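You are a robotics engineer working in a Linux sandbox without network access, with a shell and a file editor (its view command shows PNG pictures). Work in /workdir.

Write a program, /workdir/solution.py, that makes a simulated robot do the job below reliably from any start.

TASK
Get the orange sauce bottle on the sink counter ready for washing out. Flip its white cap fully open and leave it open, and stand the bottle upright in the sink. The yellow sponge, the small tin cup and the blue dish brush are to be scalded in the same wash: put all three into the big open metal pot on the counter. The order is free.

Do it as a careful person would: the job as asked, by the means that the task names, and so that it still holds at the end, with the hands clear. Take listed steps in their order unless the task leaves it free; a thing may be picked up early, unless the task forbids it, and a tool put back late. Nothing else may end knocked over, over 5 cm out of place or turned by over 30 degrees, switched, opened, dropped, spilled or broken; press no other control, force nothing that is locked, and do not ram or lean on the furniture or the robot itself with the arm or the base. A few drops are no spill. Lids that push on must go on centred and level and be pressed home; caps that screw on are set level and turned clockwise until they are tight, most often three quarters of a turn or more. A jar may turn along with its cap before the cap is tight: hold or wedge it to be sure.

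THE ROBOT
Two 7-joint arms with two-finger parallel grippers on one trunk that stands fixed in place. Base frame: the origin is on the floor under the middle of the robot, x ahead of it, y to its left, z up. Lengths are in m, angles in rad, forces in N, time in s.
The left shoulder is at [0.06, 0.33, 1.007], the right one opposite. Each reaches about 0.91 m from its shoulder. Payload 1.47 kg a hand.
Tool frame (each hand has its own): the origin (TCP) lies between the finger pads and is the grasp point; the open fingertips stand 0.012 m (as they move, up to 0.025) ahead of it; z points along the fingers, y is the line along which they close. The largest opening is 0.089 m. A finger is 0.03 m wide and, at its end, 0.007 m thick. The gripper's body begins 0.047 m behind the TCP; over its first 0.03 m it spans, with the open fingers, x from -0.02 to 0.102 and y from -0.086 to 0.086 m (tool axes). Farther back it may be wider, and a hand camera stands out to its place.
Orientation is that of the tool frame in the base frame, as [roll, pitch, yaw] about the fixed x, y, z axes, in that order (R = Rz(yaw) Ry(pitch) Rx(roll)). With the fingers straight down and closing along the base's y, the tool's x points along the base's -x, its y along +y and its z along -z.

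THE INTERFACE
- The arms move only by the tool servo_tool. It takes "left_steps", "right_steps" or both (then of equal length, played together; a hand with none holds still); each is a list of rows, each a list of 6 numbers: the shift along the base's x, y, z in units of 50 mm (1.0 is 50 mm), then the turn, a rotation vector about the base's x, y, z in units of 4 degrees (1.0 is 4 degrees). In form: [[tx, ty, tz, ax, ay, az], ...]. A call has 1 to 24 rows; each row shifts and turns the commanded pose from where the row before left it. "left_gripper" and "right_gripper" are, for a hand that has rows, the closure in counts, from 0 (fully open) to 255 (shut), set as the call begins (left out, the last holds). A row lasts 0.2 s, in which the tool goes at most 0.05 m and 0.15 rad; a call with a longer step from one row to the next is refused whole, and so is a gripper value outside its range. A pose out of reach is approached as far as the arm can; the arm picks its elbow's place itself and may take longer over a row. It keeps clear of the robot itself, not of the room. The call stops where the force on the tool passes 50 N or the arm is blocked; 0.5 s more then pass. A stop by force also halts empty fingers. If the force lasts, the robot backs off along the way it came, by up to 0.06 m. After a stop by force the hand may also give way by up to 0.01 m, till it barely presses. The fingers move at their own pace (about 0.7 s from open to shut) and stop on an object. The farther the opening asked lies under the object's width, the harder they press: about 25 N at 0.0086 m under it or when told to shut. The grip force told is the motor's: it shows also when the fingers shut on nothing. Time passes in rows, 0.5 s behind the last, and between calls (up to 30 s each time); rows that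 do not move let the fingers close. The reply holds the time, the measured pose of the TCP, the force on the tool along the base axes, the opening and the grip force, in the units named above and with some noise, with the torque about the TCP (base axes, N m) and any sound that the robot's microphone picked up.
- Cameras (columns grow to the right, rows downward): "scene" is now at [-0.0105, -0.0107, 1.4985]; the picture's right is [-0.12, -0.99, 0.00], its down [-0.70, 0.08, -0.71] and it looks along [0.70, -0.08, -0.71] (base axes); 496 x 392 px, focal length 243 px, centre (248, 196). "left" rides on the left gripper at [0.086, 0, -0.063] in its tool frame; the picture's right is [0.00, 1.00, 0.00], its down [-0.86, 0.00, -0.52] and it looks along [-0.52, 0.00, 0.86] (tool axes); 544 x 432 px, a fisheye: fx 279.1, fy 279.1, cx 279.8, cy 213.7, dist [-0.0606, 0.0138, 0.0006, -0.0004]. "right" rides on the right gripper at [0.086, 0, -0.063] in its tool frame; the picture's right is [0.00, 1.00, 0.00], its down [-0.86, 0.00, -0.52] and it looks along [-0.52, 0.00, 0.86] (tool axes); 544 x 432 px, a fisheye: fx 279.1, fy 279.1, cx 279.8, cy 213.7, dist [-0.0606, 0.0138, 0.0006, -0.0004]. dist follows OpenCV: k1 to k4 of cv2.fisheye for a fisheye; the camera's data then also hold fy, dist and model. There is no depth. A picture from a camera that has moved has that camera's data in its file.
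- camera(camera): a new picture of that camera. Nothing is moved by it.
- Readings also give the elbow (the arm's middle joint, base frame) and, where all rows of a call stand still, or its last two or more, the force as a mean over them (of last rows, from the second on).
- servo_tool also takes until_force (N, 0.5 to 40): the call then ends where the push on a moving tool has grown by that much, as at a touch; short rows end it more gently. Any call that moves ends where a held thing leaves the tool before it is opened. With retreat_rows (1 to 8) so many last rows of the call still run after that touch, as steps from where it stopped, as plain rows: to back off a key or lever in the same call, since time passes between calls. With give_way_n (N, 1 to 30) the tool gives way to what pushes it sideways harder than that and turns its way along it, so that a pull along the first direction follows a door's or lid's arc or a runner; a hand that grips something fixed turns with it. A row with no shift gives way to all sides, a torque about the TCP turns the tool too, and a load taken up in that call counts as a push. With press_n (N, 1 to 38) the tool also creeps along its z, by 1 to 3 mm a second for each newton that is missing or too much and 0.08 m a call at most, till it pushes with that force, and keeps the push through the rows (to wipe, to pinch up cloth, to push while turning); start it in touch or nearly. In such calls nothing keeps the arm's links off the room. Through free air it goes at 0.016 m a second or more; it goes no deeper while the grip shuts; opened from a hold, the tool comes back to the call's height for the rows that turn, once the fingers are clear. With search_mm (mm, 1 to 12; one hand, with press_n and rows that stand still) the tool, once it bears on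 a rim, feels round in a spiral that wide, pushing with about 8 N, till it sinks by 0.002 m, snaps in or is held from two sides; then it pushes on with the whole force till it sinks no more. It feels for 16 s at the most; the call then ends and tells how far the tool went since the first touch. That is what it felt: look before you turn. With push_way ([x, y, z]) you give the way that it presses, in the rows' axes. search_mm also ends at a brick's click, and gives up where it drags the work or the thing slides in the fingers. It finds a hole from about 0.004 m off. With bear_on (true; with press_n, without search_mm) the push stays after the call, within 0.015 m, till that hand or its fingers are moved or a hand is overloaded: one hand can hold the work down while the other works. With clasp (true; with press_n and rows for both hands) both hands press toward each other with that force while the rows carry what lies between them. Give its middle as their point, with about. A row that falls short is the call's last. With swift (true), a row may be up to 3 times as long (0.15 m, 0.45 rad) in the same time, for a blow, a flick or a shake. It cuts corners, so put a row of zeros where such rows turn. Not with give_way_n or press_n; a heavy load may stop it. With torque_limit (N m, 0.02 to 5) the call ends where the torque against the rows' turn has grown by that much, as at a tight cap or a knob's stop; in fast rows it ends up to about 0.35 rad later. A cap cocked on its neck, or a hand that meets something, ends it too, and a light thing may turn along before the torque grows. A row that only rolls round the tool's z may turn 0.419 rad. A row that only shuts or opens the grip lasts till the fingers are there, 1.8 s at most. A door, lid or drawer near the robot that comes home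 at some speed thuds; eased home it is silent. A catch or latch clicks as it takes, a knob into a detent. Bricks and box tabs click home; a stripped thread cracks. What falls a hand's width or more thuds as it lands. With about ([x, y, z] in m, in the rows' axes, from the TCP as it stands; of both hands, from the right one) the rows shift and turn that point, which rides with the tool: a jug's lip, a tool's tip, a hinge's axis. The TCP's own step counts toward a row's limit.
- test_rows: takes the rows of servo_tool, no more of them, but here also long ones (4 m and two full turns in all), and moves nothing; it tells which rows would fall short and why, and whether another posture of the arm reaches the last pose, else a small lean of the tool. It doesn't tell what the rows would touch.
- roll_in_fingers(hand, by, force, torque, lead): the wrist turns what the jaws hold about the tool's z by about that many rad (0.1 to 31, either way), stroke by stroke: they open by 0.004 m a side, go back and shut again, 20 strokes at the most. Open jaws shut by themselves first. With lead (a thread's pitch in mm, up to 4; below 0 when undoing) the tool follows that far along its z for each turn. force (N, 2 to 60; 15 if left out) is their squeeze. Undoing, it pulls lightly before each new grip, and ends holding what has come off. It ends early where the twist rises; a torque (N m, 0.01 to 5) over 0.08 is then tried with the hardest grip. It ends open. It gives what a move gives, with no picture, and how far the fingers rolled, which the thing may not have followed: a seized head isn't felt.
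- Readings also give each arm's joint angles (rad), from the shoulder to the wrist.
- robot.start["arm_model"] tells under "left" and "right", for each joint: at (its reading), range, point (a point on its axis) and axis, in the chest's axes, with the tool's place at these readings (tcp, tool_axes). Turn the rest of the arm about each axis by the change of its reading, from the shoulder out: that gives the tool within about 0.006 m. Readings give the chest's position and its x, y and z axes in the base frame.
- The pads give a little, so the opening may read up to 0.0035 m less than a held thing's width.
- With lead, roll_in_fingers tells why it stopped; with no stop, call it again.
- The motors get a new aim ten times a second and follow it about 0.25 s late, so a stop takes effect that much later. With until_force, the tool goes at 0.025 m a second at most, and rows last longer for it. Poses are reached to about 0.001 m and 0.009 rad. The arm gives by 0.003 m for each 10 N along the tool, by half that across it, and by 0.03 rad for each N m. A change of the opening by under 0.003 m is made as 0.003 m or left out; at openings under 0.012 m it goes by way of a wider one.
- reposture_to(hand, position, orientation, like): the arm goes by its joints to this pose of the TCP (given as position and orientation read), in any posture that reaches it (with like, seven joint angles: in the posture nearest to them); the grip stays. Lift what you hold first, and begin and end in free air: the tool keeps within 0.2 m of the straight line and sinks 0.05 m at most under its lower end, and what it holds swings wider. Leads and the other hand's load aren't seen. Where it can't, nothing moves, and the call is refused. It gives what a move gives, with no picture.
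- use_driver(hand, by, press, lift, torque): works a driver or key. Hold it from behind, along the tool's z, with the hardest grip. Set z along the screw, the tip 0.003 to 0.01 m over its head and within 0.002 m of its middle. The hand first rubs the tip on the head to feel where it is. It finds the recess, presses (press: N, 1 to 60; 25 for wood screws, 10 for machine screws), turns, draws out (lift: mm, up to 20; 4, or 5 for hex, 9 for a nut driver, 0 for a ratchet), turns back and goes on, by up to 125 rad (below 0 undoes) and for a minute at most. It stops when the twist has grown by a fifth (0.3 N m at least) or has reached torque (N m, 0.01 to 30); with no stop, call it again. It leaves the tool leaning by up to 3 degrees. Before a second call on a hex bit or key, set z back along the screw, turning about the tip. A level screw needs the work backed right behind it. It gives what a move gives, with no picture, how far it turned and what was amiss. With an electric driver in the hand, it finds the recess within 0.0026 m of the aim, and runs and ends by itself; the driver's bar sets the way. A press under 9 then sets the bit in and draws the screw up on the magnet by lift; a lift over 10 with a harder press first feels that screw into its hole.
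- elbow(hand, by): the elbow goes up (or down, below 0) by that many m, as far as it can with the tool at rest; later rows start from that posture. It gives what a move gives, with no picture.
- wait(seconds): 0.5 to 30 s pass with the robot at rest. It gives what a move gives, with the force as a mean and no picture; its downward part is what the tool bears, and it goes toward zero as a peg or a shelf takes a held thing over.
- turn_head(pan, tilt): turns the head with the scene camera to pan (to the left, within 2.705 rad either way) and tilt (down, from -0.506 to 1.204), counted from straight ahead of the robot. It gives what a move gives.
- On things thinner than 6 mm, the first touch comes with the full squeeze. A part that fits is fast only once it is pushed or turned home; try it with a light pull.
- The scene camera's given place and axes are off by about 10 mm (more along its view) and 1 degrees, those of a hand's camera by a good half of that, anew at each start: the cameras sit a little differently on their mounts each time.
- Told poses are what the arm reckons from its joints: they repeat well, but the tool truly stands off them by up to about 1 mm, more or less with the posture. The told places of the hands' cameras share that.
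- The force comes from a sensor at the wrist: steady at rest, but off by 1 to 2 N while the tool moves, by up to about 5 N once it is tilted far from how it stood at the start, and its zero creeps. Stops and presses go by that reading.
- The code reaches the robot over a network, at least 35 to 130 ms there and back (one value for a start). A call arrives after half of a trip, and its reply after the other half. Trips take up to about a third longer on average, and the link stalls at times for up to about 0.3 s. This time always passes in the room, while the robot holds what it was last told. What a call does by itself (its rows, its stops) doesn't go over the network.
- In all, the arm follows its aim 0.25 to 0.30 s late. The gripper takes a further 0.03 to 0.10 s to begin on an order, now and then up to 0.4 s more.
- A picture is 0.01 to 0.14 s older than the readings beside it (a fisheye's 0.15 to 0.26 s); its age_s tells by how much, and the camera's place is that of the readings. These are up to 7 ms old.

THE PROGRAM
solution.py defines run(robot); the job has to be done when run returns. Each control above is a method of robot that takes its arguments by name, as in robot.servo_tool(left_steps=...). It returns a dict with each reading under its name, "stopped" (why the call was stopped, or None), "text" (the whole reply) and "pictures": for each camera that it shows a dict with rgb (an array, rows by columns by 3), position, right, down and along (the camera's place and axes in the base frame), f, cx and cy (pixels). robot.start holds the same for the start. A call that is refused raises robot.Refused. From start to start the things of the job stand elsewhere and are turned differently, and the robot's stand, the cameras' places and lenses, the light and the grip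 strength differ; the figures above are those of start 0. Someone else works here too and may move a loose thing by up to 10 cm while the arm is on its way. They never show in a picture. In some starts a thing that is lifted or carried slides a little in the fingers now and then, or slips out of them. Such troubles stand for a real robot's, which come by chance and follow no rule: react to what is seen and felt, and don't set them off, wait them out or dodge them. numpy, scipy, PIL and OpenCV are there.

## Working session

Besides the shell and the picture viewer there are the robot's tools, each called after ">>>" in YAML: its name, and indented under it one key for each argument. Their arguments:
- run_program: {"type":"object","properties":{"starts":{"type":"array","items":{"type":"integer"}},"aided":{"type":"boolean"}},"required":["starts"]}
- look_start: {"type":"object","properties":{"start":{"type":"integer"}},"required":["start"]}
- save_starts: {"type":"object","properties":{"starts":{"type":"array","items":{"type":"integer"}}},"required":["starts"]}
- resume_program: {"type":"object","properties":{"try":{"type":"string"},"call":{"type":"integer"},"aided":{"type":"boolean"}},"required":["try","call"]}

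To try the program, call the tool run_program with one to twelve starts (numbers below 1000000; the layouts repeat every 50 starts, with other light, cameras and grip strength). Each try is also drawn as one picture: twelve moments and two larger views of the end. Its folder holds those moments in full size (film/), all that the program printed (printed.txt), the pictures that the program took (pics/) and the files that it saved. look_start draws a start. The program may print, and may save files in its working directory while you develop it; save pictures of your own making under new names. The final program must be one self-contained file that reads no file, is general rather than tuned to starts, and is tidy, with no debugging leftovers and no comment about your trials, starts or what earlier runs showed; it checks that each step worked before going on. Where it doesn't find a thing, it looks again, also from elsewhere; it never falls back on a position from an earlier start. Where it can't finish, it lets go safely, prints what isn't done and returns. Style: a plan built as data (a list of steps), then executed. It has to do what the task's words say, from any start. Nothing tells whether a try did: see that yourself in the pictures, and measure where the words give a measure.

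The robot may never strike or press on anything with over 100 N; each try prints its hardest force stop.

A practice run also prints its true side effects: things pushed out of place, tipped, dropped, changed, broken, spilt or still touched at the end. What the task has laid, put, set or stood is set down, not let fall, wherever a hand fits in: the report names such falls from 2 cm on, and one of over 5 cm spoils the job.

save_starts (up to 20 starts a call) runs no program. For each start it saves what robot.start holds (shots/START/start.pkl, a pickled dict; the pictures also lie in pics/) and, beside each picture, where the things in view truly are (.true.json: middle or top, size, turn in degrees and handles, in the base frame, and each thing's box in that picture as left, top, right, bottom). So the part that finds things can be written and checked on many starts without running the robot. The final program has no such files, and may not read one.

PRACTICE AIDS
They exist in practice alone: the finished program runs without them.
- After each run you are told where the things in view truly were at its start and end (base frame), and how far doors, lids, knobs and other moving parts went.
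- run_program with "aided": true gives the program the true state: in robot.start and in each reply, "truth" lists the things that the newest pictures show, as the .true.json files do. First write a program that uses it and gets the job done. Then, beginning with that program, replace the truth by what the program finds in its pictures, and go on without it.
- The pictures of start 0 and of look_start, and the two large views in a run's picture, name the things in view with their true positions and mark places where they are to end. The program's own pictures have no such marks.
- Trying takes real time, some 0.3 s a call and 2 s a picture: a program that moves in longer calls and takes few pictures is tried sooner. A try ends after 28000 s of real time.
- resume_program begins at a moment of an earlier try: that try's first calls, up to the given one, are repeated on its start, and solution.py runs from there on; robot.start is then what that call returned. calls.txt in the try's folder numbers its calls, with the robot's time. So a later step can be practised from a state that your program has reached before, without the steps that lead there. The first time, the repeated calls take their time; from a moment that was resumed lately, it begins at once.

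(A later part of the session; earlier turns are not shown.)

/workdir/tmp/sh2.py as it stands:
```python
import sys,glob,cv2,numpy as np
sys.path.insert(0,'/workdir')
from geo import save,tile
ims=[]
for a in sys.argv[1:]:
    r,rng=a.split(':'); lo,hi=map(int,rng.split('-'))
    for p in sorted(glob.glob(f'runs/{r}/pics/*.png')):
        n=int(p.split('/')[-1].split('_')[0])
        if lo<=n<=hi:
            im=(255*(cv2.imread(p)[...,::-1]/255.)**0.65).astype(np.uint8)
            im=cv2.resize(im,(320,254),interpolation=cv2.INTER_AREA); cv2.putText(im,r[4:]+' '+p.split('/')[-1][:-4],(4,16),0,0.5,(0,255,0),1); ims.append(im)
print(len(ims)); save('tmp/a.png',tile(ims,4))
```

View /workdir/tmp/a.png

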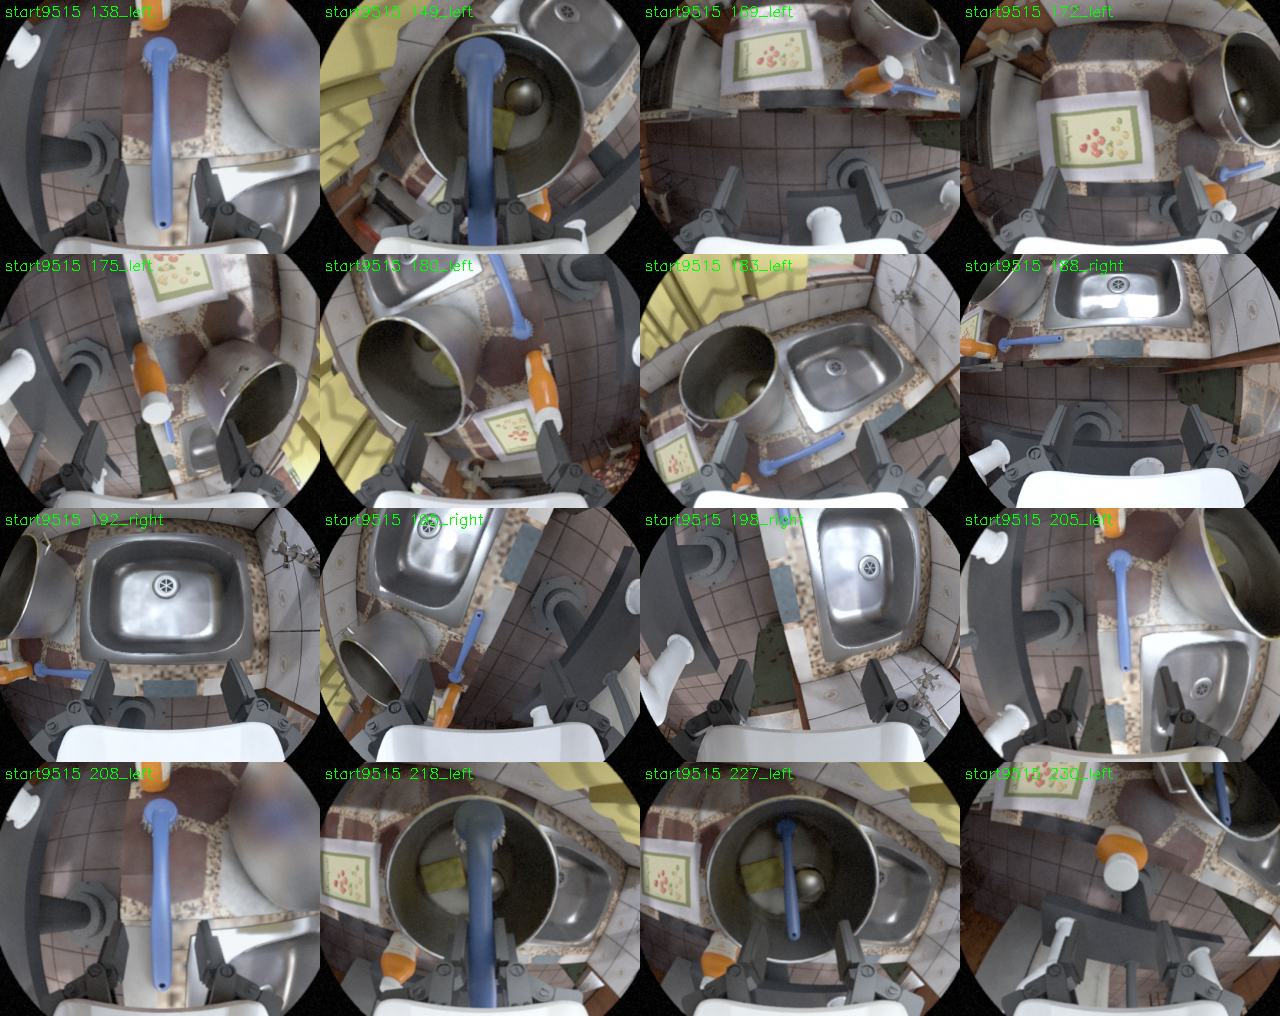

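```bash
cd /workdir && sed -n 1424,1661p solution.py
```

```text
            body.follow(hand, [within_reach(hand, body.pose(hand).backed(HOVER))], 0.015)

    def carry(self, hand, load, way, early=0.02):
        """Take the thing, set it down at the end of the way and draw back; put it back if that fails."""
        body, room, name = self.body, self.room, load.thing.name
        empty = self.take(hand, load)
        self.taken.add(name)
        origin = body.pose(hand)
        body.trail[hand].clear()
        lifted = above = 0
        try:
            body.follow(hand, [origin.shifted(LIFT * UP)], 0.005)
            lifted = above = len(body.trail[hand])
            if self.bears(hand, name, empty):
                self.go(hand, way[0], load)
            above = len(body.trail[hand])
            if not self.bears(hand, name, empty):
                raise Trouble(f"the {name} has slipped")
            if name != "bottle" and pot_has_left(room.pot, body.look(hand)) and "pot" not in self.doubted:
                self.doubted.add("pot")
                raise Trouble("the pot isn't where it was")
            self.lower(hand, way, early)
        except Trouble:
            if self.bears(hand, name, empty):
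                body.retrace(hand, lifted)
                body.follow(hand, [origin.shifted(-0.005 * UP)], 0.002, touch=3.0)
            self.let_go(hand, name, above)
            raise
        thing, rest = (load.carried_by(pose)[0] for pose in (body.pose(hand), way[-1]))
        level = room.level + POT_FLOOR if room.in_pot(thing) else rest.position[2]
        room.things[name] = replace(thing, position=np.r_[thing.position[:2], level])
        self.let_go(hand, name, above)

    def shift(self, name, spots, suits=lambda spot: True):
        """Move a thing to the first of the spots that suits it and that a hand can bring it to."""
        room, thing = self.room, self.known(name)
        first = self.nearer_hand(thing.position)
        for hand in (first, OTHER[first]):
            loads = [Load.of(thing, pose) for pose, _ in grasps(room, hand, thing, True)[:16]]
            for spot in spots:
                plan = next(filter(None, (plan_for_spot(room, hand, load, spot) for load in loads)), None)
                if plan and suits(spot):
                    self.carry(hand, *plan)
                    return True
        return False

    # ---- the three things for the pot

    def bring_near(self, name):
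        """Set the thing down where the left hand can take it well."""
        room, thing = self.room, self.known(name)
        wish = thing.position if grasps(room, "left", thing) else room.sink + RELAY
        for tolerance in (12, 30):
            spots = (spot for spot in islice(free_spots(room, thing, GRIPS[thing.form].yaws, wish), 400)
                     if np.linalg.norm(spot.position - thing.position) > 0.03 and easy_to_take(room, spot, tolerance))
            if self.shift(name, list(islice(spots, 24)), partial(plan_for_pot, room)):
                return
        raise Blocked(f"neither hand can move the {name} to a better place")

    def look_into_pot(self, name):
        views = self.views_round("left", self.room.pot + POT_FLOOR * UP, 0.42, 2, height=ABOVE_ALL)
        return next(filter(None, (self.room.find_in_pot(name, view) for view in views)), None)

    def put_in_pot(self, name):
        room = self.room
        may_have_fallen_in = name in self.taken and name not in room.things
        inside = self.look_into_pot(name) if may_have_fallen_in else None
        if inside is None:
            plan = plan_for_pot(room, self.known(name))
            if plan is None:
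                self.bring_near(name)
                plan = plan_for_pot(room, self.known(name))
            if plan is None:
                raise Trouble(f"no way into the pot for the {name}")
            self.carry("left", *plan, early=0.04)
            inside = room.find_in_pot(name, self.body.look("left")) or self.look_into_pot(name)
        if inside is None:
            raise Trouble(f"the {name} isn't seen in the pot")
        room.things[name] = inside
        self.potted.add(name)

    # ---- the bottle

    def read_cap(self):
        cap = self.known("bottle").position + CAP[0] * UP
        views = self.views_round(self.nearer_hand(cap), cap, 0.2, 3)
        self.room.things["bottle"] = cap_as_seen(self.confirm("bottle", views), views)
        return self.room.things["bottle"]

    def bottle_to_work(self):
        room = self.room
        spots = islice(free_spots(room, room.things["bottle"], [WORK_YAW], work_place(room)), 200)
        if not self.shift("bottle", [spot for spot in spots if ready_to_flip(room, spot)][:10]):
            raise Blocked("the bottle can't be brought between the hands")

    @contextmanager
    def level_hand(self, hand, pose, opening):
        """Bend the wrist back for work from the side, starting at a pose; afterwards leave by that pose."""
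        body = self.body
        body.jaws(hand, opening)
        body.reposture(hand, pose, FINGERS_LEVEL[hand])
        try:
            yield
        finally:
            body.jaws(hand, opening)
            back = body.pose(hand).backed(SIDE_HOVER if hand == "left" else 0.015)
            body.follow(hand, [back, back.shifted((pose.position - back.position) * UP), pose], 0.015)
            body.reposture(hand, PARK[hand], FINGERS_DOWN)

    def hold_bottle(self):
        body = self.body
        views = [body.look("left")]
        body.follow("left", [side_hold(self.confirm("bottle", views))[1]], 0.015)
        _, beside, hold = side_hold(self.confirm("bottle", [*views, body.look("left")]))
        body.follow("left", [beside])
        if body.follow("left", [hold], 0.005, touch=3.0) or not 0.046 < body.jaws("left", 0.0) < 0.054:
            raise Trouble("the left hand missed the bottle")

    def snap_lid(self, press):
        """Find the cap by touch, and slide the fingertips up it, pressed against it, till its tab has given way."""
        body, bottle = self.body, self.room.things["bottle"]
        frame = bottle.frame()

        def edge():
            return frame.to_tool(body.pose("right").to_room(UPPER_EDGE))

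        body.follow("right", [flip_pose(bottle, *stage) for stage in (FLIP_ABOVE, FLIP_START)], 0.015, 4.0)
        rest = body.force("right")
        if not body.follow("right", [flip_pose(bottle, 0.012, *FLIP_START[1:])], 0.001, touch=2.0):
            raise Trouble("the fingers didn't find the cap")
        self.room.things["bottle"] = replace(bottle, position=frame.to_room(np.array([edge()[0] - 0.019, 0.0, 0.0])))
        for _ in range(25):
            push, _, lift = (body.force("right") - rest) @ frame.axes * (1, 1, -1)
            if edge()[2] > LID[1] + 0.002 and lift < 5.0:
                return
            if lift > 40.0:
                break
            inward = np.clip(0.0003 * (press - push), -0.002, 0.002)
            higher = body.pose("right").shifted(frame.axes @ (-inward, 0.0, 0.003))
            body.follow("right", [higher], 0.002, slack=0.06)   # the hand springs ahead when the lid snaps
        body.follow("right", [flip_pose(bottle, *FLIP_START)], 0.002)
        raise Trouble("the lid doesn't give way")

    def swing_lid(self):
        """Push the loose lid over, and tell whether it was felt at its stop."""
        body, bottle = self.body, self.room.things["bottle"]
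        body.follow("right", [*(flip_pose(bottle, *stage) for stage in FLIP_PATH), lid_pose(bottle, 100)], 0.003, 2.0)
        rest = body.force("right")
        for angle in range(120, 172, 4):
            body.follow("right", [lid_pose(bottle, angle)], 0.002)
            felt = (rest - body.force("right")) @ bottle.frame().axes @ turn((0, -1, 0), angle) @ UP > 2.5
            if felt:
                break
        body.follow("right", [lid_pose(bottle, 100)], 0.005)
        return felt

    def flip_lid(self):
        for press in (6.0, 9.0, 12.0):
            self.snap_lid(press)
            if self.swing_lid():
                self.room.things["bottle"].lid_angle = LID_STOP
                return
        raise Trouble("the lid wasn't felt at its stop")

    def open_cap(self):
        things = self.room.things
        if not ready_to_flip(self.room, self.read_cap()):
            self.bottle_to_work()
        self.clear_hands()
        with self.level_hand("left", side_hold(things["bottle"])[0], OPEN):
            self.hold_bottle()
            with self.level_hand("right", flip_pose(things["bottle"], *FLIP_ABOVE), 0.0):
                self.flip_lid()
        self.body.jaws("right", OPEN)
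        if self.read_cap().lid_angle < LID_STOP - 18:
            raise Trouble("the lid isn't fully open")
        self.flipped, self.stood = True, False

    def stand_in_sink(self):
        room, bottle = self.room, self.known("bottle")
        if bottle.position[2] > room.level - BASIN_DEPTH / 2:
            floor = room.sink - BASIN_DEPTH * UP
            spots = [replace(bottle, position=floor + (x, y, 0), yaw=bottle.yaw + angle)
                     for angle in (-25, 0, 25, -90, 90) for x, y in SINK_PLACES]
            if not self.shift("bottle", spots):
                self.bottle_to_work()
                raise Trouble("the bottle couldn't be brought into the sink from where it stood")
        self.flipped &= self.read_cap().lid_angle > LID_STOP - 30
        self.stood = True

    def clear_hands(self):
        for hand in PARK:
            self.park(hand)


@dataclass
class Step:
    title: str
    action: Callable
    is_done: Callable


PLAN = [
    Step("look round", Job.survey, lambda job: job.surveyed),
    Step("put the sponge into the pot", lambda job: job.put_in_pot("sponge"), lambda job: "sponge" in job.potted),
    Step("put the cup into the pot", lambda job: job.put_in_pot("cup"), lambda job: "cup" in job.potted),
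    Step("put the brush into the pot", lambda job: job.put_in_pot("brush"), lambda job: "brush" in job.potted),
    Step("flip the cap fully open", Job.open_cap, lambda job: job.flipped),
    Step("stand the bottle in the sink", Job.stand_in_sink, lambda job: job.stood),
    Step("take the hands away", Job.clear_hands,
         lambda job: all(job.body.pose(hand).distance(PARK[hand]) < 0.02 for hand in PARK)),
]
ATTEMPTS = 4
ROUNDS = 40


def run(robot):
    """Always do the first step that isn't done. A blocked step waits till another one has changed the room;
    after any other trouble, the room is looked at anew."""
    job, failures, waiting = Job(robot), Counter(), []
    for _ in range(ROUNDS):
        step = next((step for step in PLAN
                     if not step.is_done(job) and failures[step.title] < ATTEMPTS and step not in waiting), None)
        if step is None or failures[PLAN[0].title] == ATTEMPTS:
            break
        try:
            step.action(job)
            waiting.clear()
        except Trouble as trouble:
            print(f"Trouble in the step '{step.title}': {trouble}")
            failures[step.title] += 1
            if isinstance(trouble, Blocked):
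                waiting.append(step)
            else:
                job.surveyed = False
    for step in PLAN[1:]:
        if not step.is_done(job):
            print(f"Not done: {step.title}")
```

```bash
cd /workdir && rm -f tmp/a.png; python3 tmp/sh2.py 034_start9728:136-170 034_start9728:218-240 034_start10148:140-172 034_start10148:211-230; cmp solution.py runs/034_start9728/solution.py && echo same; python3 -m pyflakes solution.py; grep -nE "open\(|pickle|truth|imwrite|start ?[0-9]" solution.py | head
```

```text
17
same
python3.13: No module named pyflakes
```

View /workdir/tmp/a.png

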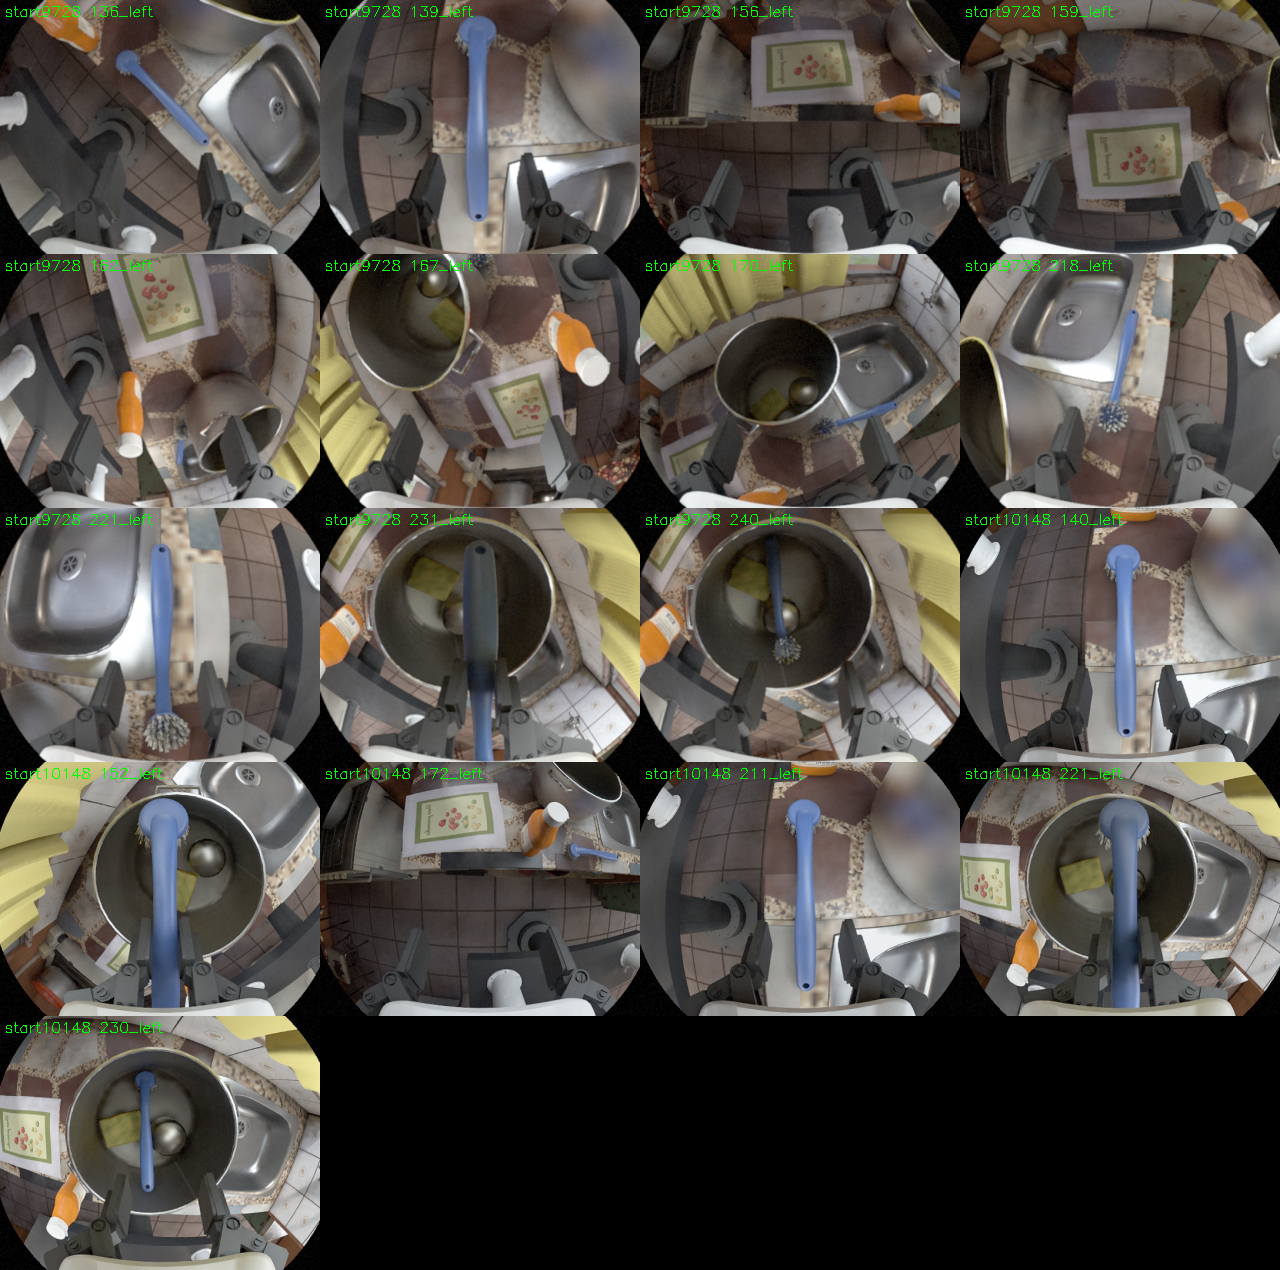

